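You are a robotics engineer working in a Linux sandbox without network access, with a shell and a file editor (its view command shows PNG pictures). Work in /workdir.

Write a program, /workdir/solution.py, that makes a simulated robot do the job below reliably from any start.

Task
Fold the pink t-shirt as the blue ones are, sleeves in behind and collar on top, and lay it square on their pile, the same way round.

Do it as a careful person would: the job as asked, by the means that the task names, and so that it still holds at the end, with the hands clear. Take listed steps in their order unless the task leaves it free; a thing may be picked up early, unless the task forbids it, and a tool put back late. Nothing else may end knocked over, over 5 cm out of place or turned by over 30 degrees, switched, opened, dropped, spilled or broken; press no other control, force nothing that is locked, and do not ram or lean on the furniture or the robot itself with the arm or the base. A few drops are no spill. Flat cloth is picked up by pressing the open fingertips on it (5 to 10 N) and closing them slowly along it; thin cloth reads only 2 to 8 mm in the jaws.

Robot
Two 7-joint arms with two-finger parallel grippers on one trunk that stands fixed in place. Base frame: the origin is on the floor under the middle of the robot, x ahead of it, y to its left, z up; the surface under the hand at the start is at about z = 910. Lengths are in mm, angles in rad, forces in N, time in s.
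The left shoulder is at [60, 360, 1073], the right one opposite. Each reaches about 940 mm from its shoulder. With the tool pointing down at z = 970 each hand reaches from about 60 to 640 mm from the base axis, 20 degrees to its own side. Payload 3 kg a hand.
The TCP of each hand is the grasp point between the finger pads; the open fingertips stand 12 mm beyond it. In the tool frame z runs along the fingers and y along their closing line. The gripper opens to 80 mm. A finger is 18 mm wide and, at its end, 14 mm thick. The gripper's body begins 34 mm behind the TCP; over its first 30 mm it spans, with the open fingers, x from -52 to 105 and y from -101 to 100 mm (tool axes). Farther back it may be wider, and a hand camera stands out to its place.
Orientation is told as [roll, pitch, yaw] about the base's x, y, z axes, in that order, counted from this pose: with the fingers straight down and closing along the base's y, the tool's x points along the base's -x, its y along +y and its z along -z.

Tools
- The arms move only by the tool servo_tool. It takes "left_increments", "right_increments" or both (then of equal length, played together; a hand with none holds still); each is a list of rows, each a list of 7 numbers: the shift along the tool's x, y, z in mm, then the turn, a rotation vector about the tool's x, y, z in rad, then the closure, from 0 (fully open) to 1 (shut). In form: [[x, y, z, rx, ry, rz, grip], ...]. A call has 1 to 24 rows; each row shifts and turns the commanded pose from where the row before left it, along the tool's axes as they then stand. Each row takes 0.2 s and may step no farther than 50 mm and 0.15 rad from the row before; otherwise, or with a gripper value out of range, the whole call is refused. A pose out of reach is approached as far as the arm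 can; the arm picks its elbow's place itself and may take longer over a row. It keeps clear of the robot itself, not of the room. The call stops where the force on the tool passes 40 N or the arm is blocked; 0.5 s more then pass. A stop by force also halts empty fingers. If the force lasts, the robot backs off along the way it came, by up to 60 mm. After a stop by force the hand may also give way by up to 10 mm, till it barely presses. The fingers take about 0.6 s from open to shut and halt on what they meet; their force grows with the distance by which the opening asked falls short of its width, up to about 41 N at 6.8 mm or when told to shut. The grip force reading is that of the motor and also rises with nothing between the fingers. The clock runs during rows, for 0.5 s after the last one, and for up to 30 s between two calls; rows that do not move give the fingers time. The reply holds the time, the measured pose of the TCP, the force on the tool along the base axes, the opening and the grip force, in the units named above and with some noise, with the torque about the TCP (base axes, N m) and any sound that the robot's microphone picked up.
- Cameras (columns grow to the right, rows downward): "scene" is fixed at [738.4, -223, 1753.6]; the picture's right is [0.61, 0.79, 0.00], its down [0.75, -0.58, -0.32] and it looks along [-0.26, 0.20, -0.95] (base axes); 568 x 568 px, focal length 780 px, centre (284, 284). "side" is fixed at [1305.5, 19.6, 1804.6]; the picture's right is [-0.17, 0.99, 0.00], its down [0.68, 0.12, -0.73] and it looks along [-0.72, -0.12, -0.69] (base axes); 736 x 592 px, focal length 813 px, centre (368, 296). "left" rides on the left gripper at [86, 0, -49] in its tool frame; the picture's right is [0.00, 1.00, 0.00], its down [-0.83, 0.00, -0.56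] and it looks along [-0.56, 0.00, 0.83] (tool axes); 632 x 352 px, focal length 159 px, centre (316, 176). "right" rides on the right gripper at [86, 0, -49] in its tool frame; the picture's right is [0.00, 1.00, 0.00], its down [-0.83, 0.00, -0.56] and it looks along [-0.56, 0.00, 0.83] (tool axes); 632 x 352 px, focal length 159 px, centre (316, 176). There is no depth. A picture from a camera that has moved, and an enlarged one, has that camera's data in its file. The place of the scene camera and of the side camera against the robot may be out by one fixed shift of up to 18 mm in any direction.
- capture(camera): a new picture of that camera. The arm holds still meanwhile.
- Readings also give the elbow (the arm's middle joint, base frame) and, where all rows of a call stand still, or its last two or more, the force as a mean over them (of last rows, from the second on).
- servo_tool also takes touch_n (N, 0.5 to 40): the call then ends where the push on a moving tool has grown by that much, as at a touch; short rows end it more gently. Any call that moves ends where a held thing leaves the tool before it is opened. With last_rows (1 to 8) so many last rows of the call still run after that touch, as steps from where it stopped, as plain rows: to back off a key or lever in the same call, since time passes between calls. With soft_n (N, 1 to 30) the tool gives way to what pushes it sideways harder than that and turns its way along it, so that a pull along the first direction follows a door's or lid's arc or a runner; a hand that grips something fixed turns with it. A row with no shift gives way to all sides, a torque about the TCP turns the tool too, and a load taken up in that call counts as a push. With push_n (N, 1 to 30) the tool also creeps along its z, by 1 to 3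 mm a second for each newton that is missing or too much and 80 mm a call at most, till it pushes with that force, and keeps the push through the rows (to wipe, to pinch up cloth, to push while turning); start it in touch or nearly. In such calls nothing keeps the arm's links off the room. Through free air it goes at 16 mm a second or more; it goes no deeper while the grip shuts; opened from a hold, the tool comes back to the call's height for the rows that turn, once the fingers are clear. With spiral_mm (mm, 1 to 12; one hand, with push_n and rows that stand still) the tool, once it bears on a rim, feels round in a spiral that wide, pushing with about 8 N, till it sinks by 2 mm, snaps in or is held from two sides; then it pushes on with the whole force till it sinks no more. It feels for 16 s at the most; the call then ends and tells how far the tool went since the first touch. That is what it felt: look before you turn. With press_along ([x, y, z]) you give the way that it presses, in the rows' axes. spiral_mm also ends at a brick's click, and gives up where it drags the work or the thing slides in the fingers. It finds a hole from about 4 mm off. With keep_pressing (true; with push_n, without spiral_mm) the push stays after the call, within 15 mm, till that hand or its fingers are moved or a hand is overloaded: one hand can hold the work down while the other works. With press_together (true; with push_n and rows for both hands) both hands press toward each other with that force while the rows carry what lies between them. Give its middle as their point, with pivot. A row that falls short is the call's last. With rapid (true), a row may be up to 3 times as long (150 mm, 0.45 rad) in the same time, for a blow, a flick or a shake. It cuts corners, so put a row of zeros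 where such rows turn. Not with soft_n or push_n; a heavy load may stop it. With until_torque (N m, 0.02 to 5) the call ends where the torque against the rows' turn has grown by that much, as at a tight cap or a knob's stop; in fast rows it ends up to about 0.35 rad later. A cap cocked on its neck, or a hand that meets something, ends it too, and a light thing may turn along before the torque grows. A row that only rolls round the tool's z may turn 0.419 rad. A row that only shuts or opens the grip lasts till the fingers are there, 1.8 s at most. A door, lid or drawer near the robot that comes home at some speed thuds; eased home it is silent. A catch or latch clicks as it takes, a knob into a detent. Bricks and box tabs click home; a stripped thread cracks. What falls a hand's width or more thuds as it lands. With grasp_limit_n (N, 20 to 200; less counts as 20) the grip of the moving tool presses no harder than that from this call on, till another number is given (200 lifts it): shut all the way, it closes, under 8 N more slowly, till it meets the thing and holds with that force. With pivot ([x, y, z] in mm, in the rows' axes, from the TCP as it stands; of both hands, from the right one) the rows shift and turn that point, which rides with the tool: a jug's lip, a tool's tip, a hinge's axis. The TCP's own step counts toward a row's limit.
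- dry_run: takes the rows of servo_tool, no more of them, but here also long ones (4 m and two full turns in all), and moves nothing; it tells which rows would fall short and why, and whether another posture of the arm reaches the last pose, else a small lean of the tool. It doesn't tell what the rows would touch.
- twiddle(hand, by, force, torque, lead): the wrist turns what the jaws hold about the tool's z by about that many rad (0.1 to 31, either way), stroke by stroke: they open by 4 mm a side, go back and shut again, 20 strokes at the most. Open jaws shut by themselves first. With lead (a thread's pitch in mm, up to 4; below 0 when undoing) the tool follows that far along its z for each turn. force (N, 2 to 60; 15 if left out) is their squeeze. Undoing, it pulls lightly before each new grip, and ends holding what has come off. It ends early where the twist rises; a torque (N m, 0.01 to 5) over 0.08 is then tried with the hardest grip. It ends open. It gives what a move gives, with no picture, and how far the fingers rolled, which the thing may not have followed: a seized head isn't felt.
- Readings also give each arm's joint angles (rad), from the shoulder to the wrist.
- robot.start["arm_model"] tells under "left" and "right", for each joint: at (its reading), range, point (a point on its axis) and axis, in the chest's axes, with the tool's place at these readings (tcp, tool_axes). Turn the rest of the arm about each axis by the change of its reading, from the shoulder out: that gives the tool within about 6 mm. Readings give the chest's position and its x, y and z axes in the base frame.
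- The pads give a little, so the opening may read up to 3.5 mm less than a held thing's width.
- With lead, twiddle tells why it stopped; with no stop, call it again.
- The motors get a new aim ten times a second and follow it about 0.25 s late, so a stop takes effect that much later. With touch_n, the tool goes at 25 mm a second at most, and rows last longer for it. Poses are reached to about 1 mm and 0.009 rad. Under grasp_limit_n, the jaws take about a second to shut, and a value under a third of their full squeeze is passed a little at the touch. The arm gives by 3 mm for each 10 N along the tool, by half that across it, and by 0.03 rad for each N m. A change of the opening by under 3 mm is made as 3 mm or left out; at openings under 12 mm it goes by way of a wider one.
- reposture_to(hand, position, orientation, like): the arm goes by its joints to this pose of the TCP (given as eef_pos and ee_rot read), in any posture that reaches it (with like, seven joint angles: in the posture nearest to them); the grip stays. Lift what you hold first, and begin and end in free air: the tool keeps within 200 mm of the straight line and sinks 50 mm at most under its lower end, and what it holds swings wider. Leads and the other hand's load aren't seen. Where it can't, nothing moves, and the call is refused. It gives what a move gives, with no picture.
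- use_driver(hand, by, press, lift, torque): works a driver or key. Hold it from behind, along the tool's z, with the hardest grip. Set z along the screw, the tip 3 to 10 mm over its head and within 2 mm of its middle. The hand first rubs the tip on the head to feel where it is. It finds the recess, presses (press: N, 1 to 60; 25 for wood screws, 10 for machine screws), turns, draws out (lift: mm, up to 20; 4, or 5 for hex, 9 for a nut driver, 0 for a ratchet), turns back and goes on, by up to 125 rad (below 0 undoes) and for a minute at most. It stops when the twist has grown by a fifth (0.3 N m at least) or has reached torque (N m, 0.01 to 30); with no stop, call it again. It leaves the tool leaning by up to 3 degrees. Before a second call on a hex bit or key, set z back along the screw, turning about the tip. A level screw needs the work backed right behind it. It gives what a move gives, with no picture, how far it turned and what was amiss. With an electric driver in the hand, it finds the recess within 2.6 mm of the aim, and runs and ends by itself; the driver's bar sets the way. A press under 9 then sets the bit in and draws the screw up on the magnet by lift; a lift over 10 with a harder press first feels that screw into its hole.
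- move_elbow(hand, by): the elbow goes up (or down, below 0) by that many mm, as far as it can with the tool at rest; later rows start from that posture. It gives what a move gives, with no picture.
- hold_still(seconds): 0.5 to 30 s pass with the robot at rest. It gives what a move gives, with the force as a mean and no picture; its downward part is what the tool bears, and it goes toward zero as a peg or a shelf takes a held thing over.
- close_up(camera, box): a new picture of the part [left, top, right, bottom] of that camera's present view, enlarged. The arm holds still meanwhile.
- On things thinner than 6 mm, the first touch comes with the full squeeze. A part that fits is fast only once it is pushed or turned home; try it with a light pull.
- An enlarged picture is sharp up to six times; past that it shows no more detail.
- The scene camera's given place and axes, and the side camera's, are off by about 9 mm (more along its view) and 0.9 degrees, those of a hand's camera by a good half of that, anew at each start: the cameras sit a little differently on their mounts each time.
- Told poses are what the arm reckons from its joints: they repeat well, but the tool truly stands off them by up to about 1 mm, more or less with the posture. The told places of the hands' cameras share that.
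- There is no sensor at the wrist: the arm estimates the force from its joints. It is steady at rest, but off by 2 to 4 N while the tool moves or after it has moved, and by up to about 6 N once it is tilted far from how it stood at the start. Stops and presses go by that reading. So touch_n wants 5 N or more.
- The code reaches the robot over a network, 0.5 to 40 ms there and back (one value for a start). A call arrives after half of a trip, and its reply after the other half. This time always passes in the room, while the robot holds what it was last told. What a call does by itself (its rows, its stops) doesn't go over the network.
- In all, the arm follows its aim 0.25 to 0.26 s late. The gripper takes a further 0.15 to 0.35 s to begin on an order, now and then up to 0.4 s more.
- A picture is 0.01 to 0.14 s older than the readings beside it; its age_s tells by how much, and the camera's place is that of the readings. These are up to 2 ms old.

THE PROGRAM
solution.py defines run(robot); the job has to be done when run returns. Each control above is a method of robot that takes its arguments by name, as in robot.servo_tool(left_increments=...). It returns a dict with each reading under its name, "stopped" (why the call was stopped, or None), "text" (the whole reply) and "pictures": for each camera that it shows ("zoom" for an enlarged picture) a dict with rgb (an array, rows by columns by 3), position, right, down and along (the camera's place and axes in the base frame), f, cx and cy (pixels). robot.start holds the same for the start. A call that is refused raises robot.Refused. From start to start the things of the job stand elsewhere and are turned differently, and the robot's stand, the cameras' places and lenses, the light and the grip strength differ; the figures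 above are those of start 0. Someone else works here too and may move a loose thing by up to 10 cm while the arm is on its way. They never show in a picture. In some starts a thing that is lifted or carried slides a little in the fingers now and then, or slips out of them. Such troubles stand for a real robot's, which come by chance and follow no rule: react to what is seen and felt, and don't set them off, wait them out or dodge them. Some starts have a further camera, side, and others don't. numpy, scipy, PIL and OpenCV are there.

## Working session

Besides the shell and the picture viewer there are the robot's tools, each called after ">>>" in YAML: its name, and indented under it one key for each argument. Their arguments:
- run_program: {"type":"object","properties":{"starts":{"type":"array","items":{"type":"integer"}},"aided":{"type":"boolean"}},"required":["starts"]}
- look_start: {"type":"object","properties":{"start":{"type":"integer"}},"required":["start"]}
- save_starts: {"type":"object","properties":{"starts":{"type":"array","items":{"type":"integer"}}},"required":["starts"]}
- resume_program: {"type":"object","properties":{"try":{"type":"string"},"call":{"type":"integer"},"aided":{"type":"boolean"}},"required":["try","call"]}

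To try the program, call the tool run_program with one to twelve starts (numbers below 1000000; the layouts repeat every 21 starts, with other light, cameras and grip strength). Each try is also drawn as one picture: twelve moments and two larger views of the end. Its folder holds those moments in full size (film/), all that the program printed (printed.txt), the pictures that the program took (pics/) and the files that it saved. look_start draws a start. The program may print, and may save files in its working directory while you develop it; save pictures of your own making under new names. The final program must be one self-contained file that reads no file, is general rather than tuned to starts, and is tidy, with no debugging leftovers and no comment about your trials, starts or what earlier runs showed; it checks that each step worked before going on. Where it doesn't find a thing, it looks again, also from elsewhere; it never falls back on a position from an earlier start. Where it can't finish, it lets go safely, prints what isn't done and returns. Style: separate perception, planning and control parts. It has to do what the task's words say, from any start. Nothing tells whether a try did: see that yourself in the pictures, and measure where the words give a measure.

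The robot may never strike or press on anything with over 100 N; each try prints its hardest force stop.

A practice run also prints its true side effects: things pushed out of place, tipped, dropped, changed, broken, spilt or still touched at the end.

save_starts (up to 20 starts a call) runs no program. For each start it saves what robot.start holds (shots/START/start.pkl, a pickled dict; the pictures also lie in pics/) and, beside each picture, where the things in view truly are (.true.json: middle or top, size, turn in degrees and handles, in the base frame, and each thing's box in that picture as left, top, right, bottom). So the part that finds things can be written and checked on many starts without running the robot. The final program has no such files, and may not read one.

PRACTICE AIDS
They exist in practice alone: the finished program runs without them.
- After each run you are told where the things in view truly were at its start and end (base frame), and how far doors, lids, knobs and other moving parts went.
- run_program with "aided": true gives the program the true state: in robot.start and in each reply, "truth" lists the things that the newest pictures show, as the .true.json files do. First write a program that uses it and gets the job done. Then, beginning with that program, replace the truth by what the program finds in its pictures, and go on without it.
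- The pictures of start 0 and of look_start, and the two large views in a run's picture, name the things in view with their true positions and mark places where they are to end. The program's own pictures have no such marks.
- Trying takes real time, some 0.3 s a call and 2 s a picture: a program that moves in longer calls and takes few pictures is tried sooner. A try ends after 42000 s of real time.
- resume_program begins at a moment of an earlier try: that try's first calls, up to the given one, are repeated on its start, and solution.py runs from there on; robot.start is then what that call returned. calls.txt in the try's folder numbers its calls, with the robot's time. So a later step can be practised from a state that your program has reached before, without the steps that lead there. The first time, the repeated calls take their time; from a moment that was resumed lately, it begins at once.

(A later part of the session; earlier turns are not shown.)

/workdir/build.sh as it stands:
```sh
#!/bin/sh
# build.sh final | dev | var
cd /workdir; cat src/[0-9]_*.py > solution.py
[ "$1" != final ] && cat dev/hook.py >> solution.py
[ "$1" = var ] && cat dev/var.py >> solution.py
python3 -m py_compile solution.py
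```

```bash
cd /workdir && cat src/2_planning.py src/3_control.py
```

```text
# ---------------------------------------------------------------- planning

SHOULDERS = {hand: np.array([60.0, 360.0 * side, 1073.0]) for hand, side in SIDE.items()}
UPPER_ARM, FOREARM, WRIST_OFFSET, WRIST_TO_TCP = 326.6, 392.8, 88.0, 207.0
CAMERA_ON_TOOL = np.array([86.0, 0.0, -49.0])
FINGERTIP = 12.0
HOVER = 80.0
TILTS = sorted(np.arange(-0.36, 0.61, 0.03), key=abs)
CLOSE_TILTS = {"left": -0.25, "right": -0.16}
HEM_HOLD, HEM_FOLD, SLEEVE_FOLD, SLEEVE_PULL, WIDEST = 370.0, 86.0, 84.0, 25.0, 98.0
HEM_LANDING, FOLD_CREEP, FOLD_FLOP, TOUCH, BRUSH = 54.0, 17.0, 42.0, 3.0, 13.0
PILE_TILTS = {"left": -0.14, "right": -0.2}


@dataclass
class Pose:
    """A goal for a hand; what is left out stays as it is."""
    position: np.ndarray = None
    axes: np.ndarray = None
    grip: float = None


def posture(hand, position, axes):
    """How far the wrist is from the shoulder at this pose, and how far the last joint is turned."""
    fingers = axes[:, 2]
    flange = position - WRIST_TO_TCP * fingers - SHOULDERS[hand]
    forearm = flange
    for _ in range(4):
        offset = unit(forearm - (forearm @ fingers) * fingers)
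        wrist = flange - WRIST_OFFSET * offset
        span = np.linalg.norm(wrist)
        bend = np.arccos(np.clip((FOREARM ** 2 + span ** 2 - UPPER_ARM ** 2) / (2 * FOREARM * span), -1, 1))
        slope = np.arcsin(wrist[2] / span) - bend + 0.212
        forearm = at_height(unit(wrist[:2]) * np.cos(slope), np.sin(slope))
    return span, SIDE[hand] * np.arctan2(np.cross(offset, axes[:, 0]) @ fingers, -offset @ axes[:, 0])


def in_reach(hand, position, axes):
    span, roll = posture(hand, position, axes)
    return 215 < span < 705 and abs(wrap(roll + 0.8)) < 2.45


def can_pinch(hand, point, axes, surface):
    position = at_height(point, surface + FINGERTIP)
    return in_reach(hand, position, axes) and in_reach(hand, position - HOVER * axes[:, 2], axes)


def reaching_out(hand, position, axes, span=685):
    """The pose with the fingers swung away from the shoulder, or toward it, as far as the reach demands."""
    hinge = np.cross(unit(at_height(position - SHOULDERS[hand], 0)), UP) * np.sign(posture(hand, position, axes)[0] - 400)
    for swing in np.arange(0, 1.2, 0.03):
        swung = rotation(hinge * swing) @ axes
        if 218 < posture(hand, position, swung)[0] < span:
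            break
    return Pose(position, swung)


def plan_pinch(hand, point, closing, surface, camera=None, lean=0.0, onward=()):
    """A pose to pinch at a point, closing about along a heading, or None if it or an onward point is out of reach."""
    options = []
    for turn, flip in itertools.product((0, 0.25, -0.25, 0.5, -0.5), (1, -1)):
        side = closing + turn + flip * np.pi / 2
        if camera is None or np.cos(side - camera) > -0.2:
            options += [(abs(tilt - lean) + 0.5 * abs(turn) - 0.1 * np.cos(side), side, tilt) for tilt in TILTS]
    for _, side, tilt in sorted(options):
        if all(can_pinch(hand, spot, tool(side, tilt), surface) for spot in (point, *onward)):
            return Pose(at_height(point, surface + FINGERTIP), tool(side, tilt))
    return None


def plan_close_pinches(points, closing, surface, roll=0.0):
    """Poses for two hands side by side, cameras outward and wrists leaning apart, or None. A roll lowers the far finger."""
    line = points["left"] - points["right"]
    for rolled in (roll, roll / 2, 0.0):
        lean, options = rotation(at_height(left_of(direction(closing)), 0) * rolled), []
        for turn in (0, 0.15, -0.15, 0.3, -0.3, 0.45, -0.45):
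            sides = {hand: closing + turn + side * np.pi / 2 for hand, side in SIDE.items()}
            gap = line @ direction(sides["left"])
            choices = [[(tilt, axes) for tilt in TILTS for axes in [lean @ tool(sides[hand], tilt)]
                        if can_pinch(hand, points[hand], axes, surface)] for hand in HANDS]
            for (left, left_axes), (right, right_axes) in itertools.product(*choices):
                wrists = gap - 280 * (left + right)
                if gap > 112 and wrists > 232:
                    cost = left ** 2 + 1.5 * right ** 2 + turn ** 2 + max(0.0, 254 - wrists) / 150
                    options.append((cost, left_axes, right_axes))
        if options:
            best = min(options, key=lambda option: option[0])[1:]
            return {hand: Pose(at_height(points[hand], surface + FINGERTIP + 4), axes) for hand, axes in zip(HANDS, best)}
    return None


def plan_lookout(hand, point, height):
    """A pose that puts the hand's camera as nearly above a point as the arm allows."""
    axes = tool(0, 0.55)
    camera = at_height(point, height)
    camera[0] = max(camera[0], 500)
    while posture(hand, camera - axes @ CAMERA_ON_TOOL, axes)[0] > 685:
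        camera[:2] += 10 * unit(SHOULDERS[hand][:2] - camera[:2])
    return Pose(camera - axes @ CAMERA_ON_TOOL, axes, 0.0)


def parking(hand):
    return Pose(np.array([430.0, 430.0 * SIDE[hand] - 90, 1250.0]), tool(SIDE[hand] * np.pi / 2), 0.6)


def plan_arc(start, end, rise):
    """Points of half an ellipse from one place over to another."""
    turns = np.linspace(0, np.pi, 11)[1:]
    return [start + (end - start) * (1 - np.cos(turn)) / 2 + UP * rise * np.sin(turn) for turn in turns]


def plan_swing(hand, start, goal, rise):
    """Poses along such an arc, turning evenly."""
    arc = plan_arc(start.position, goal.position, rise)
    return [reaching_out(hand, point, blend(hand, start.axes, goal.axes, k / len(arc))) for k, point in enumerate(arc, 1)]


def is_near(pose, pinch):
    """Whether cloth taken at a pinch still lies on the table enough to be put back."""
    shift = pose.position - pinch.position
    return shift[2] < 200 and np.linalg.norm(shift[:2]) < 400


class Room:
    """The free part of the table."""

    def __init__(self, edge, pile, cardboard):
        self.edge, self.cardboard = edge, cardboard
        taken = cv2.fillConvexPoly(np.zeros(MAP_SHAPE, np.uint8), to_pixels(pile.corners()).astype(np.int32), 1)
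        from_pile = cv2.distanceTransform(1 - taken, cv2.DIST_L2, 5)
        from_cardboard = cv2.distanceTransform((~cardboard).astype(np.uint8), cv2.DIST_L2, 5)
        self.space = np.minimum(from_pile - 35, from_cardboard)
        self.left_limit = pile.corners()[:, 1].max()

    def clearance(self, points, overhang=0.0):
        points = np.asarray(points, float).reshape(-1, 2)
        on_table = np.minimum(self.edge.local(points)[:, 0] + overhang, self.left_limit - points[:, 1])
        return np.minimum(on_table, sample(self.space, points))

    def suits(self, frame):
        """Whether a flat shirt can be folded where it lies."""
        hem = {hand: frame.at(SHIRT_LENGTH - 15, 69 * side) for hand, side in SIDE.items()}
        return (abs(wrap(frame.heading - 0.4)) < 0.4 and self.clearance(frame.world(SHIRT[[0, 9, 10]]), 25).min() > 0
                and plan_close_pinches(hem, frame.heading, NOMINAL_TABLE) is not None)

    def work_place(self):
        """Where the shirt is best laid out: clear of everything and within both hands' reach."""
        rim = resample(SHIRT, 25)
        needs = [("left", (410, 70), 775), ("right", (410, -70), 775), ("left", (20, 70), 770),
                 ("left", (400, 140), 830), ("right", (400, -140), 830)]
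        places = []
        for heading, ahead, y in itertools.product(np.arange(0.2, 0.71, 0.05), range(24, 200, 6), range(-450, 60, 10)):
            frame = Frame(self.edge.at(ahead, y - self.edge.origin[1]), heading)
            cramped = sum(weight * max(0.0, 14 - self.clearance(frame.world(rim), overhang).min())
                          for weight, overhang in ((4, 14), (1.5, 0)))
            far = max(distance(frame.world(place), SHOULDERS[hand][:2]) - reach for hand, place, reach in needs)
            places.append((cramped + max(2.5 * far, far, -30) + 200 * abs(heading - 0.42) + 0.05 * abs(y + 150), frame))
        return min(places, key=lambda place: place[0])[1]


def plan_pull(cloth, corner, room, surface):
    """Hand, pinch and goal for dragging a corner out of a heap onto free table, or None."""
    tip = cloth.point(corner)
    outward = cloth.outward(corner, 20)
    spot = tip - 22 * outward
    away = angle_of(tip - cloth.centre)
    goals = [(abs(room.edge.local(goal)[0] - 190) + 2 * (355 - length), goal)
             for length in (355, 300, 245) for turn in np.arange(-0.9, 0.91, 0.1)
             for goal in [cloth.centre + length * direction(away + turn)]
             if distance(goal, tip) > 90 and room.clearance(np.linspace(spot, goal, 12)[3:]).min() > 25]
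    for hand in sorted(HANDS, key=lambda hand: distance(spot, SHOULDERS[hand][:2])):
        pinch = plan_pinch(hand, spot, angle_of(outward), surface)
        for _, goal in sorted(goals, key=lambda item: item[0]) if pinch else []:
            turn = np.clip(wrap(angle_of(goal - spot) - angle_of(outward)), -0.9, 0.9)
            axes = tool(camera_side(pinch.axes) + turn)
            if can_pinch(hand, goal, axes, surface):
                return hand, pinch, Pose(at_height(goal, surface), axes)
    return None


def plan_side_fold(cloth, frame, side):
    """What one side of the face-down shirt needs next, as a name and the point on its outline, or None."""
    stations = np.arange(30.0, 401.0, 5)
    edges = edge_offsets(cloth, frame, stations)
    reach = edges[side]
    at_hem = stations == HEM_HOLD
    if reach[at_hem][0] > 122:
        return "hem", frame.at(HEM_HOLD, SIDE[side] * reach[at_hem][0])
    local = frame.local(cloth.outline) * [1, SIDE[side]]
    if reach[stations < 190].max() > 125:
        along, across = local[np.where(local[:, 0] < 190, local @ [-0.35, 1], -np.inf).argmax()]
        return "sleeve", frame.at(along + 8, SIDE[side] * across)
    excess = np.minimum(reach - WIDEST, reach + edges[OTHER[side]] - 2 * WIDEST + 2)
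    if excess.max() > 0:
        bulge = np.clip(np.average(stations, weights=np.maximum(excess - excess.max() + 6, 0)), 60, 385)
        return "bulge", frame.at(bulge, SIDE[side] * reach[np.abs(stations - bulge) < 45].max())
    return None


def plan_side_pinch(side, spot, closing, surface, goal):
    """The hand and pose that do best at a side of the shirt: upright, and closing along the given heading."""
    options = [(hand, plan_pinch(hand, spot, closing, surface, onward=[goal])) for hand in (side, OTHER[side])]
    return min((option for option in options if option[1]), default=None,
               key=lambda option: round(option[1].axes[2, 2] - 0.3 * abs(option[1].axes[:2, 1] @ direction(closing)), 2))


def plan_fetch(cloth, index, hand, surface):
    """Hand, pinch and goal for dragging a part of the outline to where the given hand gets at it."""
    wanted = cloth.point(index)
    toward = unit(np.array([380.0, 300.0 * SIDE[hand]]) - wanted)
    length = np.clip(1.15 * (distance(wanted, SHOULDERS[hand][:2]) - 750), 60, 260)
    leading = max((1, -1), key=lambda way: cloth.point(index + 50 * way) @ toward)
    for offset, helper in itertools.product(range(50, 500, 30), (OTHER[hand], hand)):
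        outward = cloth.outward(index + leading * offset)
        spot = cloth.point(index + leading * offset) - 12 * outward
        pinch = plan_pinch(helper, spot, angle_of(outward), surface)
        if pinch:
            return helper, pinch, reaching_out(helper, at_height(spot + length * toward, surface), pinch.axes)
    return None


class Carry:
    """Poses for two hands that hold an edge of the cloth stretched across a frame."""

    def __init__(self, pinches, frame, width=None, tilts=CLOSE_TILTS):
        line = (pinches["left"].position - pinches["right"].position)[:2]
        self.frame, self.width = frame, width or np.linalg.norm(line)
        turn = frame.heading - (angle_of(line) - np.pi / 2)
        if self.width < 200:
            self.axes = {hand: tool(frame.heading + side * np.pi / 2, tilts[hand]) for hand, side in SIDE.items()}
        else:
            self.axes = {hand: tool(camera_side(pose.axes) + turn) for hand, pose in pinches.items()}

    def through(self, *stations):
        """Goals for both hands, from pairs of the distance along the frame and the height."""
        return {hand: [reaching_out(hand, at_height(self.frame.at(along, side * self.width / 2), z), self.axes[hand])
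                       for along, z in stations] for hand, side in SIDE.items()}


# ----------------------------------------------------------------- control

PINCH_PUSH = 7.0


class Arms:
    """Moves, pinches and pictures."""

    def __init__(self, robot):
        self.robot = robot
        self.state = robot.start
        self.grip = {hand: 0.0 for hand in HANDS}
        self.mounts = {hand: np.zeros(6) for hand in HANDS}
        self.pinched = {}

    def pose(self, hand):
        position = np.array(self.state[hand + "_eef_pos"], float)
        return Pose(position, orientation(*self.state[hand + "_ee_rot"]), self.grip[hand])

    def holds(self, hand):
        return self.grip[hand] > 0.9 and self.state[hand + "_width"] > 0.8

    def picture(self, hand, box=None):
        if box is None:
            data = self.robot.capture(camera=hand)["pictures"][hand]
        else:
            data = self.robot.close_up(camera=hand, box=[int(edge) for edge in box])["pictures"]["zoom"]
        return Picture(hand, data, self.mounts[hand])

    def follow(self, tracks, **options):
        """Run through one pose a row for each hand."""
        for first in range(0, max(map(len, tracks.values())), 24):
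            rows = {}
            for hand, track in tracks.items():
                part = track[first:first + 24]
                rows[hand + "_increments"] = [
                    [*map(float, before.axes.T @ (after.position - before.position)),
                     *map(float, Rotation.from_matrix(before.axes.T @ after.axes).as_rotvec()), float(after.grip)]
                    for before, after in zip([self.pose(hand)] + part, part)]
                self.grip[hand] = part[-1].grip
            try:
                self.state = self.robot.servo_tool(**rows, **options)
            except self.robot.Refused as reason:
                raise Setback(f"a move was refused: {reason}") from None
            if self.state["stopped"]:
                raise Setback(f"a move was stopped: {self.state['stopped']}")
            if any(distance(self.pose(hand).position, track[first:first + 24][-1].position) > 35 for hand, track in tracks.items()):
                raise Setback("a move fell short")

    def move(self, goals, step=45.0, **options):
        """Move the hands together, in straight lines through their goals, by at most step a row."""
        turn_step = 0.13
        if step > 45:
            turn_step, options = min(0.4, step / 300), dict(options, rapid=True)
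        routes = {hand: route if isinstance(route, list) else [route] for hand, route in goals.items()}
        tracks = {hand: [self.pose(hand)] for hand in routes}
        for stage in zip(*routes.values()):
            legs, count = {}, 1
            for hand, goal in zip(routes, stage):
                start = tracks[hand][-1]
                end = Pose(**{name: getattr(start, name) if value is None else value for name, value in vars(goal).items()})
                turns = [blend(hand, start.axes, end.axes, share) for share in np.linspace(0, 1, 5)]
                turn = 4 * max(Rotation.from_matrix(a.T @ b).magnitude() for a, b in zip(turns, turns[1:]))
                count = max(count, int(np.ceil(max(distance(start.position, end.position) / step, turn / turn_step))))
                legs[hand] = start, end
            for hand, (start, end) in legs.items():
                tracks[hand] += [Pose(start.position + (end.position - start.position) * share,
                                      blend(hand, start.axes, end.axes, share),
                                      start.grip + (end.grip - start.grip) * share)
                                 for share in np.arange(1, count + 1) / count]
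        self.follow({hand: track[1:] for hand, track in tracks.items()}, **options)

    def carry(self, goals, step=45.0):
        """Move with cloth in the fingers, and check that it is still there."""
        self.move(goals, step)
        if not all(self.holds(hand) for hand in goals):
            raise Setback("the cloth slipped out of the fingers")

    def hover(self, pinches, opening):
        """Bring the open hands over their pinches from above; an idle hand gets out of the way."""
        grip = 1 - opening / 80
        above = {hand: Pose(pose.position - HOVER * pose.axes[:, 2], pose.axes, grip) for hand, pose in pinches.items()}
        routes = {hand: [parking(hand)] * 2 for hand in HANDS}
        for hand, pose in above.items():
            aside = [0, 50 * SIDE[hand] * (len(pinches) - 1), 70]
            routes[hand] = [reaching_out(hand, pose.position + aside, pose.axes), pose]
        self.move(routes, step=90)

    def pinch(self, pinches, drift):
        """From the hover, press the open fingertips on the cloth and close them while the hands drift."""
        self.pinched = pinches
        self.move({hand: Pose(pose.position + 8 * UP, pose.axes) for hand, pose in pinches.items()}, step=25)
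        self.follow({hand: [self.pose(hand)] * 3 for hand in pinches}, push_n=PINCH_PUSH)
        try:
            self.follow({hand: self.closing(hand, 8, drift) for hand in pinches}, push_n=PINCH_PUSH)
        except Setback:
            # Cloth that buckles between the fingers can pass for a lost grip and end the call.
            self.follow({hand: self.closing(hand, 1, (0.0, 0.0)) for hand in pinches}, push_n=PINCH_PUSH)
        if not all(self.holds(hand) for hand in pinches):
            raise Setback("the fingers closed on nothing")

    def closing(self, hand, rows, drift):
        """A track that shuts the fingers over so many rows. A hair of motion keeps each row to its usual length."""
        now = self.pose(hand)
        return [Pose(now.position + at_height(drift, 0) * min(1, k / rows) + 0.8 * (k % 2) * now.axes[:, 0],
                     now.axes, now.grip + (1 - now.grip) * min(1, (k + 1) / rows)) for k in range(rows + 3)]

    def release(self, hands, sweep=(0.0, 0.0)):
        """Open the fingers, brush the edge that they held flat by the sweep, and rise."""
        routes = {}
        for hand in hands:
            now = self.pose(hand)
            wobble = [Pose(now.position + 0.8 * k * now.axes[:, 0], grip=0.6) for k in (1, 0, 1, 0)]
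            swept = now.position + at_height(sweep, 0.1 * np.linalg.norm(sweep))
            way = ((now.position + swept) / 2, swept, swept - 45 * now.axes[:, 2], swept - 45 * now.axes[:, 2] + 45 * UP)
            routes[hand] = wobble + [reaching_out(hand, point, now.axes, 703) for point in way]
        self.move(routes)
```

```bash
cd /workdir && cat src/4_job.py
```

```text
# --------------------------------------------------------------------- job

ATTEMPTS = 4
SPREADING_STEPS = 18
HEM_LAYS = {True: [(20, 490), (40, 360), (110, 240), (190, 140)], False: [(-40, 430), (80, 300), (200, 180)]}
FLING_FIRST, DRAG_STEP = False, 75


class Job:
    def __init__(self, robot):
        self.arms = Arms(robot)
        self.table = NOMINAL_TABLE
        self.pile = self.pile_top = self.room = self.place = None
        self.shirt_at = np.array([600.0, -100.0])

    def run(self):
        self.survey_room()
        for attempt in range(1, ATTEMPTS + 1):
            try:
                cloth, frame = self.fold_sides(*self.spread())
                frame = self.fold_in_half(cloth, frame)
                self.put_on_pile(frame)
                return self.check_result()
            except Setback as reason:
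                if attempt == ATTEMPTS:
                    raise
                print(f"Starting over: {reason}.")
                self.let_go()

    # Looking

    def survey_room(self):
        """Calibrate the hand cameras on the table's pattern, and find the pile and the free room."""
        pictures = [Picture(hand, self.arms.robot.start["pictures"][hand], np.zeros(6)) for hand in HANDS]
        for x, y, z, side, tilt in ((520, 275, 1180, np.pi / 2, 0.2), (470, 240, 1150, 0.3, 0.1), (480, 210, 1300, 0, 0.5)):
            self.arms.move({hand: Pose(np.array([x, y * SIDE[hand] - 60.0, z]), tool(side * SIDE[hand], tilt))
                            for hand in HANDS}, step=90)
            pictures += [self.arms.picture(hand) for hand in HANDS]
        self.arms.mounts, self.table = calibrate(pictures)
        self.pile_top = (pile_height(pictures, self.table) or self.table + 34) + 8
        self.look_at_pile()
        cardboard = np.any([cardboard_pixels(top_view([picture], self.table)) for picture in pictures[:2] + pictures[-2:]], 0)
        self.room = Room(find_table_edge(top_view(pictures[-1:], self.table), self.pile), self.pile, cardboard)
        self.place = self.room.work_place()

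    def look(self, hand, point, pixels, z):
        """A sharp top view of the cloth of one colour, taken from above it, or None if none is seen."""
        for _ in range(2):
            self.arms.move({hand: plan_lookout(hand, point, self.table + 470), OTHER[hand]: parking(OTHER[hand])}, step=90)
            wide = self.arms.picture(hand)
            cloth = find_cloth(top_view([wide], z), pixels)
            if cloth is None:
                return None
            point = cloth.centre
            if distance(plan_lookout(hand, point, self.table + 470).position, self.arms.pose(hand).position) < 70:
                break
        size, tile = np.array(wide.rgb.shape[1::-1]), np.array([158, 88])
        seen = wide.project(cloth.outline, z)
        low, high = np.clip(seen.min(0) - 8, 0, size - tile), np.clip(seen.max(0) + 8 - tile, 0, size - tile)
        counts = np.ceil(np.maximum(high - low, 0) / (tile - 6)).astype(int) + 1
        starts = [np.linspace(low[k], high[k], counts[k]).astype(int) for k in (0, 1)]
        tiles = [self.arms.picture(hand, (*corner, *(corner + tile))) for corner in itertools.product(*starts)]
        return top_view([wide] + tiles, z)

    def look_at_pile(self):
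        expected = [self.pile.frame.origin] if self.pile else []
        for point in expected + [(500, 200), (600, 0), (600, 400)]:
            view = self.look("left", point, blue_pixels, self.pile_top - 13)
            pile = None if view is None else find_pile(view)
            if pile and 150 < pile.width < 230 and 190 < pile.length < 270:
                return self.note_pile(pile)
        raise GiveUp("the pile of blue t-shirts was not found")

    def note_pile(self, pile):
        self.pile = pile
        if self.room:
            self.room = Room(self.room.edge, pile, self.room.cardboard)
            self.place = self.room.work_place()

    def look_at_shirt(self, z=None):
        for point in (self.shirt_at, (600, -100), (600, -450), (550, 250)):
            hand = "left" if point[1] > 60 else "right"
            view = self.look(hand, point, pink_pixels, z or self.table + 5)
            cloth = None if view is None else find_cloth(view, pink_pixels)
            if cloth:
                self.shirt_at = cloth.centre
                return cloth
        raise GiveUp("the pink t-shirt was not found")

    # Taking and letting go

    def take(self, cloth, pinches, opening=48, drift=(0.0, 0.0)):
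        self.arms.hover(pinches, opening)
        for hand, pinch in pinches.items():
            view = top_view([self.arms.picture(hand)], pinch.position[2] - FINGERTIP + 5)
            if not cloth.is_still_at(pinch.position[:2], view):
                raise Setback("the pink t-shirt is not where it was seen")
        self.arms.pinch(pinches, drift)

    def let_go(self):
        """Put down whatever is still held, back where it was taken or drawn out over the work place, and open the hands."""
        closed = [hand for hand in HANDS if self.arms.grip[hand] > 0.7]
        holding = [hand for hand in closed if self.arms.holds(hand)]
        try:
            if len(holding) == 1 and not is_near(self.arms.pose(holding[0]), self.arms.pinched[holding[0]]):
                self.draw_out(holding[0], holding[0])
            elif holding:
                back = {hand: self.arms.pinched[hand] for hand in closed}
                for rise in (70, 10):
                    self.arms.move({hand: Pose(pose.position + rise * UP, pose.axes) for hand, pose in back.items()}, step=30)
        except Setback as reason:
            print(f"Letting go where the hands are: {reason}.")
        closed = [hand for hand in HANDS if self.arms.grip[hand] > 0.7]
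        if closed:
            self.arms.release(closed)

    def draw_out(self, hand, side):
        """Hang the shirt from one hand and lay it over the work place, with the held part at one side."""
        now, way = self.arms.pose(hand), SIDE[side]
        axes = tool(SIDE[hand] * np.pi / 2 + 0.3)
        top = at_height(self.place.at(200, -50 * way), self.table + 500)
        end = at_height(self.place.at(100, (215 if side == hand else 150) * way), self.table + 25)
        self.arms.move({hand: reaching_out(hand, now.position + 30 * UP, now.axes), OTHER[hand]: parking(OTHER[hand])})
        self.arms.move({hand: [reaching_out(hand, point, axes) for point in (at_height(now.position, top[2]), top, end)]})
        self.shirt_at = self.place.at(150)

    # Spreading

    def drag(self, cloth, hand, pinch, goal):
        self.take(cloth, {hand: pinch}, 52)
        start, way = pinch.position[:2], unit((goal.position - pinch.position)[:2])
        self.arms.carry({hand: [Pose(at_height(start + 20 * way, self.table + 40)),
                                Pose(at_height(goal.position, self.table + 40), goal.axes),
                                Pose(at_height(goal.position, self.table + 20))]})
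        self.arms.release([hand])
        self.shirt_at = self.shirt_at + (goal.position - pinch.position)[:2] / 2

    def pull_corner(self, cloth):
        for corner in rank_corners(cloth):
            pull = plan_pull(cloth, corner, self.room, self.table)
            if pull:
                return self.drag(cloth, *pull)
        self.shake_out(cloth)

    def shake_out(self, cloth, corners=None, across=False):
        """Hang the shirt by a corner so that its folds fall open; across lays that corner at the other side."""
        for corner in corners or rank_corners(cloth) + list(range(0, len(cloth.outline), 40)):
            outward = cloth.outward(corner, 20)
            spot = cloth.point(corner) - 18 * outward
            surface = self.pile_top if self.pile.beyond(spot) < 30 else self.table
            side = "left" if (spot[1] > cloth.centre[1]) != across else "right"
            for hand in (side, OTHER[side]):
                pinch = plan_pinch(hand, spot, angle_of(outward), surface)
                if pinch:
                    self.take(cloth, {hand: pinch}, 52)
                    self.draw_out(hand, side)
                    return self.arms.release([hand])
        raise GiveUp("the pink t-shirt is out of reach")

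    def take_edge(self, cloth, holds, closings, insets):
        """Pinch the outline at two indices, one with each hand; if one is too far, fetch it and return None."""
        order = sorted((0, 1), key=lambda k: -cloth.point(holds[k])[1])
        line = angle_of(cloth.point(holds[order[0]]) - cloth.point(holds[order[1]]))
        pinches = {}
        for hand, k in zip(HANDS, order):
            spot = cloth.point(holds[k]) + insets[k]
            outside = line if hand == "left" else line + np.pi
            pinches[hand] = plan_pinch(hand, spot, closings[k], self.table, camera=outside, lean=-0.08)
            if pinches[hand] is None:
                fetch = plan_fetch(cloth, holds[k], hand, self.table)
                return self.drag(cloth, *fetch) if fetch else self.shake_out(cloth)
        self.take(cloth, pinches)
        return pinches

    def lift(self, carry, toward, along, z):
        first = {hand: Pose(self.arms.pose(hand).position + at_height(30 * toward, 80)) for hand in HANDS}
        self.arms.carry({hand: [first[hand], *route] for hand, route in carry.through((along, z)).items()})

    def lay_from_shoulders(self, cloth, collar):
        frame, neck = collar
        inward = frame.axes[0]
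        pinches = self.take_edge(cloth, [neck - 135, neck + 135], [frame.heading] * 2, [12 * inward] * 2)
        if pinches is None:
            return False
        carry, z = Carry(pinches, self.place), self.table
        self.lift(carry, inward, 110, z + 490)
        self.arms.carry(carry.through((370, z + 490), (372, z + 450), (340, z + 340), (270, z + 220), (190, z + 120)), step=140)
        self.arms.carry(carry.through((75, z + 50), (15, z + 22)))
        self.arms.release(HANDS)
        self.shirt_at = self.place.at(170)
        return True

    def lay_from_hem(self, cloth, hem, fling):
        across = unit(cloth.point(hem[1]) - cloth.point(hem[0]))
        inward = left_of(across)
        insets = [14 * inward + 14 * across, 14 * inward - 14 * across]
        pinches = self.take_edge(cloth, hem, [angle_of(inset) for inset in insets], insets)
        if pinches is None:
            return False
        width = distance(*(pinch.position for pinch in pinches.values()))
        carry, z = Carry(pinches, self.place, width + 10), self.table
        self.lift(carry, inward, 270, z + 490)
        if not fling:
            self.arms.carry(carry.through((-80, z + 480)))
        self.arms.carry(carry.through(*[(along, z + height) for along, height in HEM_LAYS[fling]]), step=140 if fling else DRAG_STEP)
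        self.arms.carry(Carry(pinches, self.place, width).through((330, z + 60), (388, z + 22)))
        self.arms.release(HANDS)
        self.shirt_at = self.place.at(200)
        return True

    def spread(self):
        """Work on the shirt until it lies flat on its face. Laying it from one end smooths the other end."""
        done = []
        for _ in range(SPREADING_STEPS):
            cloth = self.look_at_shirt()
            fit, hem, collar = ShirtFit(cloth), find_hem(cloth), find_collar(cloth)
            is_open, face_up, last = cloth.area > 95000, cloth.flower() is not None, done[-1] if done else None
            if is_open and not face_up and fit.is_flat and self.room.suits(fit.frame):
                return cloth, fit.frame
            try:
                if self.pile.beyond(cloth.outline).min() < -15 or (last in ("shoulders", "hem") and cloth.area < 85000):
                    self.shake_out(cloth)
                    done.append("shake")
                elif is_open and face_up and last in ("shoulders", "hem"):
                    self.shake_out(cloth, side_tips(cloth, self.place), across=True)
                    done.append("shake")
                elif is_open and (hem or last == "shoulders") and (
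                        last == "shoulders" or not collar or (fit.body_is_flat and done[-2:] != ["hem"] * 2)):
                    fling = done.count("hem") % 2 != FLING_FIRST
                    done += ["hem"] * self.lay_from_hem(cloth, hem or far_corners(cloth, self.place), fling)
                elif collar:
                    done += ["shoulders"] * self.lay_from_shoulders(cloth, collar)
                elif hem or (is_open and last == "hem" and done[-3:] != ["hem"] * 3):
                    done += ["hem"] * self.lay_from_hem(cloth, hem or far_corners(cloth, self.place), False)
                elif done[-3:] == ["pull"] * 3:
                    self.shake_out(cloth)
                    done.append("shake")
                else:
                    self.pull_corner(cloth)
                    done.append("pull")
            except Setback as reason:
                print(f"Looking again: {reason}.")
                self.let_go()
        raise GiveUp("the pink t-shirt could not be spread out")

    # Folding

    def flip_edge(self, cloth, frame, side, edge, fold, pull):
        """Pinch a side at a point of its outline and turn it over the fold line, pulling it toward the collar."""
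        outward, bite, opening = SIDE[side] * frame.axes[1], 36, 44
        spot, anchor = edge - (bite - opening / 2) * outward, edge - bite * outward
        flap = max(SIDE[side] * frame.local(anchor)[1] - fold - 4, 10)
        goal = anchor - (2 * flap - 4) * outward - pull * frame.axes[0]
        choice = plan_side_pinch(side, spot, angle_of(outward), self.table, goal - 30 * outward)
        if choice is None:
            raise Setback("a side of the shirt is out of reach")
        hand, pinch = choice
        self.take(cloth, {hand: pinch}, opening, -(opening / 2 - 2) * outward)
        arc = plan_arc(self.arms.pose(hand).position, at_height(goal, self.table + 30), max(0.5 * flap, 22))
        self.arms.carry({hand: [Pose(point) for point in arc]}, step=30)
        self.arms.release([hand], -40 * outward)

    def brush_in(self, frame, side, edge):
        """Roll a bulge in with the open fingertips, held just above the table."""
        along, across = frame.local(edge)
        start, end = frame.at(along, across + 22 * SIDE[side]), frame.at(along, 55 * SIDE[side])
        choice = plan_side_pinch(side, start, frame.heading, self.table, end)
        if choice:
            hand, pose = choice
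            self.arms.hover({hand: pose}, 50)
            z = pose.position[2] + BRUSH
            self.arms.move({hand: [Pose(at_height(point, z + rise)) for point, rise in ((start, 0), (end, 4), (end, 70))]}, step=15)

    def fold_sides(self, cloth, frame):
        """Fold each side in at the hem, then its sleeve, and brush in what still bulges."""
        brushed = []
        for _ in range(7):
            steps = [(side, *step) for side in HANDS for step in [plan_side_fold(cloth, frame, side)] if step]
            folds = [step for step in steps if step[1] != "bulge"]
            steps = folds or [step for step in steps if brushed.count(step[0]) < 2]
            if not steps:
                break
            try:
                for side, part, edge in steps:
                    if part == "bulge":
                        brushed.append(side)
                        self.brush_in(frame, side, edge)
                    else:
                        self.flip_edge(cloth, frame, side, edge, *((HEM_FOLD, 0) if part == "hem" else (SLEEVE_FOLD, SLEEVE_PULL)))
            except Setback as reason:
                print(f"Looking again: {reason}.")
                self.let_go()
            cloth = self.look_at_shirt()
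            frame = follow_collar(cloth, frame)
            if frame is None:
                raise Setback("the shirt was dragged out of shape")
        if not is_strip(cloth, frame):
            raise Setback("the sides do not lie straight")
        return cloth, frame

    def pinch_far_end(self, cloth, frame, roll):
        """Pinch the end away from the collar with both hands, near its corners."""
        outward, bite, opening = frame.axes[0], 40, 50
        end = end_offsets(cloth, frame, [0.0])[1][0]
        edges = edge_offsets(cloth, frame, [end - 40, end - 25])
        left, right = edges["left"].mean(), edges["right"].mean()
        half_gap = np.clip((left + right) / 2 - 16, 69, 77)
        across = np.clip((left - right) / 2, -10, 10) + half_gap * np.array([1, -1])
        rims = end_offsets(cloth, frame, across * 0.85)[1]
        spots = {hand: frame.at(rim - bite + opening / 2, place) for hand, rim, place in zip(HANDS, rims, across)}
        pinches = plan_close_pinches(spots, frame.heading, self.table, roll) if np.isfinite(rims).all() else None
        if pinches is None:
            raise Setback("the end of the shirt cannot be pinched")
        self.take(cloth, pinches, opening, -(opening / 2 - 3) * outward)
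        return pinches

    def fold_in_half(self, cloth, frame):
        """Bring the hem up to the shoulders. Gives the frame along the middle of the packet."""
        for _ in range(3):
            try:
                pinches = self.pinch_far_end(cloth, frame, 0.1)
                frame = align_to_sides(cloth, frame, 60, 380)
                collar = frame.local(cloth.outline)[:, 0].min()
                goals = Carry(pinches, frame).through((collar + HEM_LANDING, self.table + 40))
                self.arms.carry({hand: plan_swing(hand, self.arms.pose(hand), goals[hand][0], 115) for hand in HANDS}, step=30)
                self.arms.release(HANDS, -35 * frame.axes[0])
                self.shirt_at = frame.at(110)
                return frame
            except Setback as reason:
                print(f"Looking again: {reason}.")
                self.let_go()
            cloth = self.look_at_shirt()
            frame = follow_collar(cloth, frame)
            if frame is None:
                break
            cloth, frame = self.fold_sides(cloth, frame)
        raise Setback("the shirt could not be folded in half")

    def take_packet(self, frame):
        """Check the half-folded shirt and pinch its fold. Gives the pinches, its frame and the length it will have."""
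        for attempt in range(3):
            cloth = self.look_at_shirt(self.table + 12)
            packet = measure_packet(cloth, frame.heading)
            if not is_foldable(cloth, packet):
                raise Setback("the hem does not lie square on the shoulders")
            turn = wrap(packet.frame.heading - frame.heading)
            middle = Frame(packet.frame.origin, frame.heading + (turn if abs(turn) > 0.1 else 0))
            try:
                pinches = self.pinch_far_end(cloth, middle, 0.0)
                self.arms.carry(Carry(pinches, middle).through((packet.length / 2 - 60, self.table + 90)), step=25)
                return pinches, middle, packet.length + FOLD_CREEP
            except Setback as reason:
                print(f"Looking again: {reason}.")
                self.let_go()
        raise Setback("the folded shirt could not be picked up")

    def put_on_pile(self, frame):
        """Hang the packet from its fold and lay it collar first, which turns its front to the top."""
        self.look_at_pile()
        pinches, frame, length = self.take_packet(frame)
        hanging = self.pile_top + length - 22
        self.arms.carry(Carry(pinches, frame).through((-40, self.table + length - 25), (-60, hanging + 25)), step=25)
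        for _ in range(3):
            carry = Carry(pinches, self.pile.frame, tilts=PILE_TILTS)
            self.arms.carry(carry.through((length / 2 + 15, hanging + 20)), step=30)
            moved = moved_pile(top_view([self.arms.picture("right")], self.pile_top - 8), self.pile)
            if moved is None:
                break
            self.note_pile(moved)
        self.shirt_at = self.pile.frame.origin
        self.arms.carry(carry.through((length / 2 + TOUCH, hanging), (FOLD_FLOP - length / 2, self.pile_top + 32)), step=20)
        self.arms.release(HANDS, -30 * self.pile.frame.axes[0])

    def check_result(self):
        faults = packet_faults(self.look_at_shirt(self.pile_top + 14), self.pile)
        if faults:
            raise Setback("the shirt lies on the pile, but " + " and ".join(faults))

    def stand_clear(self):
        self.let_go()
        self.arms.move({hand: parking(hand) for hand in HANDS})


def run(robot):
    job = Job(robot)
    try:
        job.run()
        print("The pink t-shirt is folded and lies on the pile.")
    except (GiveUp, Setback) as reason:
        print(f"Not done: {reason}.")
    try:
        job.stand_clear()
    except Setback as reason:
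        print(f"The hands could not be moved clear: {reason}.")
```

```bash
cd /workdir && cat dev/hook.py dev/var.py
```

```text
# ---- development hook (not part of the final program)
import pickle as _pk, time as _tm, sys as _sy, traceback as _tb
_LOG = open('log.txt', 'w'); _T0 = _tm.time(); _S = dict(n=0, k=0, truth=None)
def log(*a): _LOG.write(' '.join(map(str, a)) + '\n'); _LOG.flush()
class _Spy:
    def __init__(s, r): s._r = r; s.start = r.start; s.Refused = r.Refused; _S['truth'] = r.start.get('truth')
    def __getattr__(s, name):
        f = getattr(s._r, name)
        def call(**kw):
            rep = f(**kw); _S['n'] += 1
            if rep.get('truth'): _S['truth'] = rep['truth']
            if name not in ('capture', 'close_up'):
                fr = _sy._getframe(1); names = []
                while fr: names.append(fr.f_code.co_name); fr = fr.f_back
                tag = '/'.join([x for x in names if x not in ('follow', 'move', 'run', '_run', 'wrapped', '<module>', 'main')][:2][::-1])
                extra = [l for l in rep['text'].split('\n') if not l.startswith(('t:', 'left_', 'right_', 'chest', 'left joints', 'right joints'))]
                log(f"{_S['n']}[{tag}] t={rep['t']:.1f} w={_tm.time()-_T0:.0f} {rep['stopped'] or ''}", *[f"|{h[0]} {np.int_(np.round(rep[h+'_eef_pos'])).tolist()} F{np.int_(np.round(rep[h+'_wrist_force'])).tolist()} {rep[h+'_width']}" for h in HANDS], extra or '')
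            return rep
        return call
def _wrap(cls, name, after):
    f = getattr(cls, name)
    def wrapped(self, *a, **k):
        r = f(self, *a, **k); after(self, r, a); return r
    setattr(cls, name, wrapped)
def _seen(job, cloth, a):
    _S['k'] += 1; k = _S['k']
    cv2.imwrite(f'top_{k:02d}.png', np.clip(cloth.view[..., ::-1], 0, 255).astype('u1'))
    _pk.dump(dict(truth=_S['truth'], pile=(job.pile.frame.origin, job.pile.frame.heading, job.pile.length, job.pile.width, job.pile.flower), place=(job.place.origin, job.place.heading), call=_S['n'], table=job.table, top=job.pile_top, mounts=job.arms.mounts), open(f'top_{k:02d}.pkl', 'wb'))
    fit = ShirtFit(cloth)
    t = [t for t in _S['truth'] or [] if 'pink' in t['name']]
    log(f'LOOK {k} call {_S["n"]} area {cloth.area:.0f} collar {bool(find_collar(cloth))} hem {bool(find_hem(cloth))} flat {bool(fit.is_flat)}', {n: int(v) for n, v in fit.misses.items()}, fit.sleeve_reach, *[(x['lies_open'], x['top_z']) for x in t])
def snap(job):
    _S['s'] = _S.get('s', 0) + 1
    for cam in ('left', 'right', 'side' if 'side' in job.arms.robot.start['pictures'] else 'scene'):
        cv2.imwrite(f"snap{_S['s']}_{cam[0]}.png", job.arms.robot.capture(camera=cam)['pictures'][cam]['rgb'][..., ::-1])
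_wrap(Job, 'look_at_shirt', _seen)
_wrap(Job, 'survey_room', lambda j, r, a: log('ROOM', j.table, j.pile_top, j.pile, 'edge', j.room.edge, 'place', j.place))
def _still(self, point, view, _f=Cloth.is_still_at):
    near = point + np.array(list(itertools.product(range(-48, 49, 4), repeat=2))); depth = sample(self.depth, near)
    pink = sample(pink_pixels(view).astype(np.uint8), near) > 0.5; ok = _f(self, point, view)
    log('STILL', ok, round(pink[depth > 8].mean(), 2), round(pink[depth < -20].mean(), 2) if (depth < -20).any() else None)
    if not ok: cv2.imwrite(f'still_{_S["n"]}.png', np.clip(view[..., ::-1], 0, 255).astype('u1'))
    return ok or not _S.get('strict')
Cloth.is_still_at = _still
def _moved(view, pile, _f=moved_pile):
    seen = find_pile(view); r = _f(view, pile); cv2.imwrite(f'pile_{_S["n"]}.png', np.clip(view[..., ::-1], 0, 255).astype('u1'))
    log('PILE', seen and (pile.frame.local(seen.frame.world(seen.flower)) - pile.flower).round(1), seen and round(seen.frame.heading - pile.frame.heading, 3), r); return r
moved_pile = _moved
def print(*a): log('SETBACK', *a)
_wrap(Job, 'take_packet', lambda j, r, a: log('LENGTH', r[2]))
_wrap(Job, 'put_on_pile', lambda j, r, a: snap(j))
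_real_run = run
def run(robot):
    if 'variant' in globals(): variant(robot)
    try: _real_run(_Spy(robot))
    except Exception: log(_tb.format_exc()); raise
def variant(robot):
    t = robot.start['truth']
    key = [int([x for x in t if n in x['name']][0]['centre'][0]) for n in ('pink', 'blue')]
    L = [[701, 497], [603, 429], [658, 424], [691, 461], [570, 501], [677, 435], [613, 480], [701, 471], [681, 542], [566, 426], [571, 457], [667, 407], [700, 468], [621, 516], [678, 418], [668, 454], [662, 464], [610, 458], [717, 536], [626, 458]]
    k = min(range(20), key=lambda i: abs(L[i][0] - key[0]) + abs(L[i][1] - key[1]))
    fast = dict(DRAG_STEP=145, HEM_LAYS={**HEM_LAYS, False: [(-20, 420), (70, 320), (160, 220), (240, 140)]})
    V = {7: dict(), 12: dict(SLEEVE_PULL=35), 13: dict(FLING_FIRST=True), 14: dict(fast), 15: dict(fast, SLEEVE_PULL=35), 16: dict(FLING_FIRST=True, SLEEVE_PULL=35),
         17: dict(fast, SLEEVE_PULL=15), 19: dict(SLEEVE_PULL=15), 4: dict(fast), 1: dict(), 18: dict(), 8: dict(FLING_FIRST=True)}
    globals().update(V.get(k, {}))
    log('VARIANT', k, V.get(k))
```

```bash
cd /workdir && ./build.sh var && cat dev/mock.py && ls runs | tail -15 && ls runs/017_start18 | head -40
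```

```text
"""Kinematic stand-in: replays stored top views to catch coding errors. mock.py RUN look,look,... [TUNE overrides]"""
import sys,pickle,os,re
src=''.join(open(f'/workdir/src/{n}').read() for n in sorted(os.listdir('/workdir/src')) if n[0].isdigit())
exec(src)
def top_view(*a): return np.zeros(MAP_SHAPE+(3,),'f4')
Cloth.is_still_at=lambda *a:True
def log(*a): pass
class Fake:
    class Refused(Exception): pass
    def __init__(s):
        s.P={'left':np.array([430.,340,1250]),'right':np.array([430.,-520,1250])}; s.R={h:tool(SIDE[h]*np.pi/2) for h in HANDS}; s.w={h:80. for h in HANDS}; s.start=s.state(); s.rows=0; s.bad=set()
    def state(s):
        d={'stopped':None,'text':'','t':0}
        for h in HANDS:
            d[h+'_eef_pos']=s.P[h].copy(); d[h+'_ee_rot']=Rotation.from_matrix(s.R[h]@np.diag([-1.,1,-1])).as_euler('xyz'); d[h+'_width']=s.w[h]; d[h+'_wrist_force']=np.zeros(3)
        return d
    def hold_still(s,seconds): return s.state()
    def servo_tool(s,left_increments=None,right_increments=None,rapid=False,**k):
        assert not(left_increments and right_increments) or len(left_increments)==len(right_increments)
        for h,rows in(('left',left_increments),('right',right_increments)):
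            for r in rows or []:
                assert len(rows)<=24 and np.linalg.norm(r[:3])<=50*(3 if rapid else 1) and np.linalg.norm(r[3:6])<=.15*(3 if rapid else 1) and 0<=r[6]<=1,r
                s.P[h]=s.P[h]+s.R[h]@r[:3]; s.R[h]=s.R[h]@rotation(r[3:6]); s.w[h]=max(3,80*(1-r[6]))
                if not in_reach(h,s.P[h],s.R[h]): s.bad.add((h,tuple(np.int_(s.P[h]/50)*50),int(posture(h,s.P[h],s.R[h])[0])))
            if rows and 'push_n' in k: s.P[h][2]=926
        s.rows+=len(left_increments or right_increments)
        if VERBOSE: print(sys._getframe(3).f_code.co_name,sys._getframe(4).f_code.co_name,*[f'{h[0]} {np.int_(s.P[h])} z{s.R[h][:,2].round(2)}' for h in HANDS])
        return s.state()
VERBOSE=os.environ.get('V')
def setup(run,looks):
    job=Job(Fake()); d=pickle.load(open(f'/workdir/runs/{run}/top_{looks[0]:02d}.pkl','rb')); it=iter(looks)
    def survey():
        job.table,job.pile_top=d['table'],d['top']; job.pile=Packet(Frame(*d['pile'][:2]),*d['pile'][2:4],np.array([-48.,0])); job.arms.picture=lambda h:None; job.place=Frame(*d['place'])
        job.room=Room(Frame(np.array([job.pile.corners()[:,0].min()-10,0]),0.),job.pile,np.zeros(MAP_SHAPE,bool))
    job.survey_room=survey; job.look_at_pile=lambda:None
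    job.look_at_shirt=lambda z=None:find_cloth(cv2.imread(f'/workdir/runs/{run}/top_{next(it):02d}.png')[...,::-1].astype('f4'),pink_pixels)
    return job
if __name__=='__main__':
    for o in sys.argv[3:] or ['']:
        if o: globals().update(eval(f'dict({o})'))
        job=setup(sys.argv[1],list(map(int,sys.argv[2].split(','))))
        try: job.run(); job.stand_clear()
        except (GiveUp,Setback,StopIteration) as e: print('ended',repr(e))
        print(o,'rows',job.arms.robot.rows,'out of reach',sorted(job.arms.robot.bad)[:4])
016_start6
016_start8
016_start9
017_start0
017_start1
017_start10
017_start11
017_start18
017_start2
017_start3
017_start4
017_start5
017_start6
017_start8
017_start9
calls.txt
film
film.png
log.txt
pics
printed.txt
snap1_l.png
snap1_r.png
snap1_s.png
snap2_l.png
snap2_r.png
snap2_s.png
snap3_l.png
snap3_r.png
snap3_s.png
snap4_l.png
snap4_r.png
snap4_s.png
solution.py
top_01.pkl
top_01.png
top_02.pkl
top_02.png
top_03.pkl
top_03.png
top_04.pkl
top_04.png
top_05.pkl
top_05.png
top_06.pkl
top_06.png
top_07.pkl
top_07.png
top_08.pkl
top_08.png
top_09.pkl
top_09.png
top_10.pkl
top_10.png
```

```bash
cd /workdir && grep -h LOOK runs/017_start18/log.txt | cut -c1-120; for l in 1,2,3,4,5,6,7,8,9,10 1,2,3,4,5,6,8,9,10 1,2,3,4,5,7,8,9,10; do python3 dev/mock.py 017_start18 $l "" 2>&1 | tail -5; done
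```

```text
LOOK 1 call 18 area 29485 collar False hem False flat False {'collar': 0, 'side': 672, 'corner': 604, 'hem': 544} -inf (
LOOK 2 call 28 area 60266 collar True hem False flat False {'collar': 0, 'side': 0, 'corner': 0, 'hem': 0} -inf (0.41, 9
LOOK 3 call 38 area 59547 collar True hem False flat False {'collar': 374, 'side': 573, 'corner': 0, 'hem': 0} -inf (0.4
LOOK 4 call 50 area 114219 collar False hem True flat False {'collar': 89, 'side': 4, 'corner': 4, 'hem': 4} 188.0 (0.75
LOOK 5 call 66 area 143087 collar True hem True flat True {'collar': 3, 'side': 4, 'corner': 3, 'hem': 5} 241.0 (0.95, 9
LOOK 6 call 84 area 113979 collar True hem False flat False {'collar': 101, 'side': 55, 'corner': 45, 'hem': 37} 116.0 (
LOOK 7 call 100 area 78132 collar True hem False flat False {'collar': 95, 'side': 118, 'corner': 133, 'hem': 94} 93.0 (
LOOK 8 call 108 area 74400 collar True hem False flat False {'collar': 93, 'side': 132, 'corner': 137, 'hem': 93} 85.0 (
LOOK 9 call 118 area 38205 collar True hem False flat False {'collar': 683, 'side': 364, 'corner': 0, 'hem': 0} -inf (0.
LOOK 10 call 140 area 43654 collar True hem False flat False {'collar': 98, 'side': 172, 'corner': 212, 'hem': 202} 46.0
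Starting over: the shirt lies on the pile, but its size is not that of the others and it is not square on the pile.
ended StopIteration()
 rows 543 out of reach [('right', (np.int64(800), np.int64(-150), np.int64(1000)), 705)]
Starting over: the shirt lies on the pile, but its size is not that of the others and it is not square on the pile.
ended StopIteration()
 rows 500 out of reach [('right', (np.int64(800), np.int64(-150), np.int64(1000)), 705)]
Starting over: the shirt lies on the pile, but its size is not that of the others and it is not square on the pile.
ended StopIteration()
 rows 452 out of reach [('right', (np.int64(800), np.int64(-150), np.int64(1000)), 705)]
```

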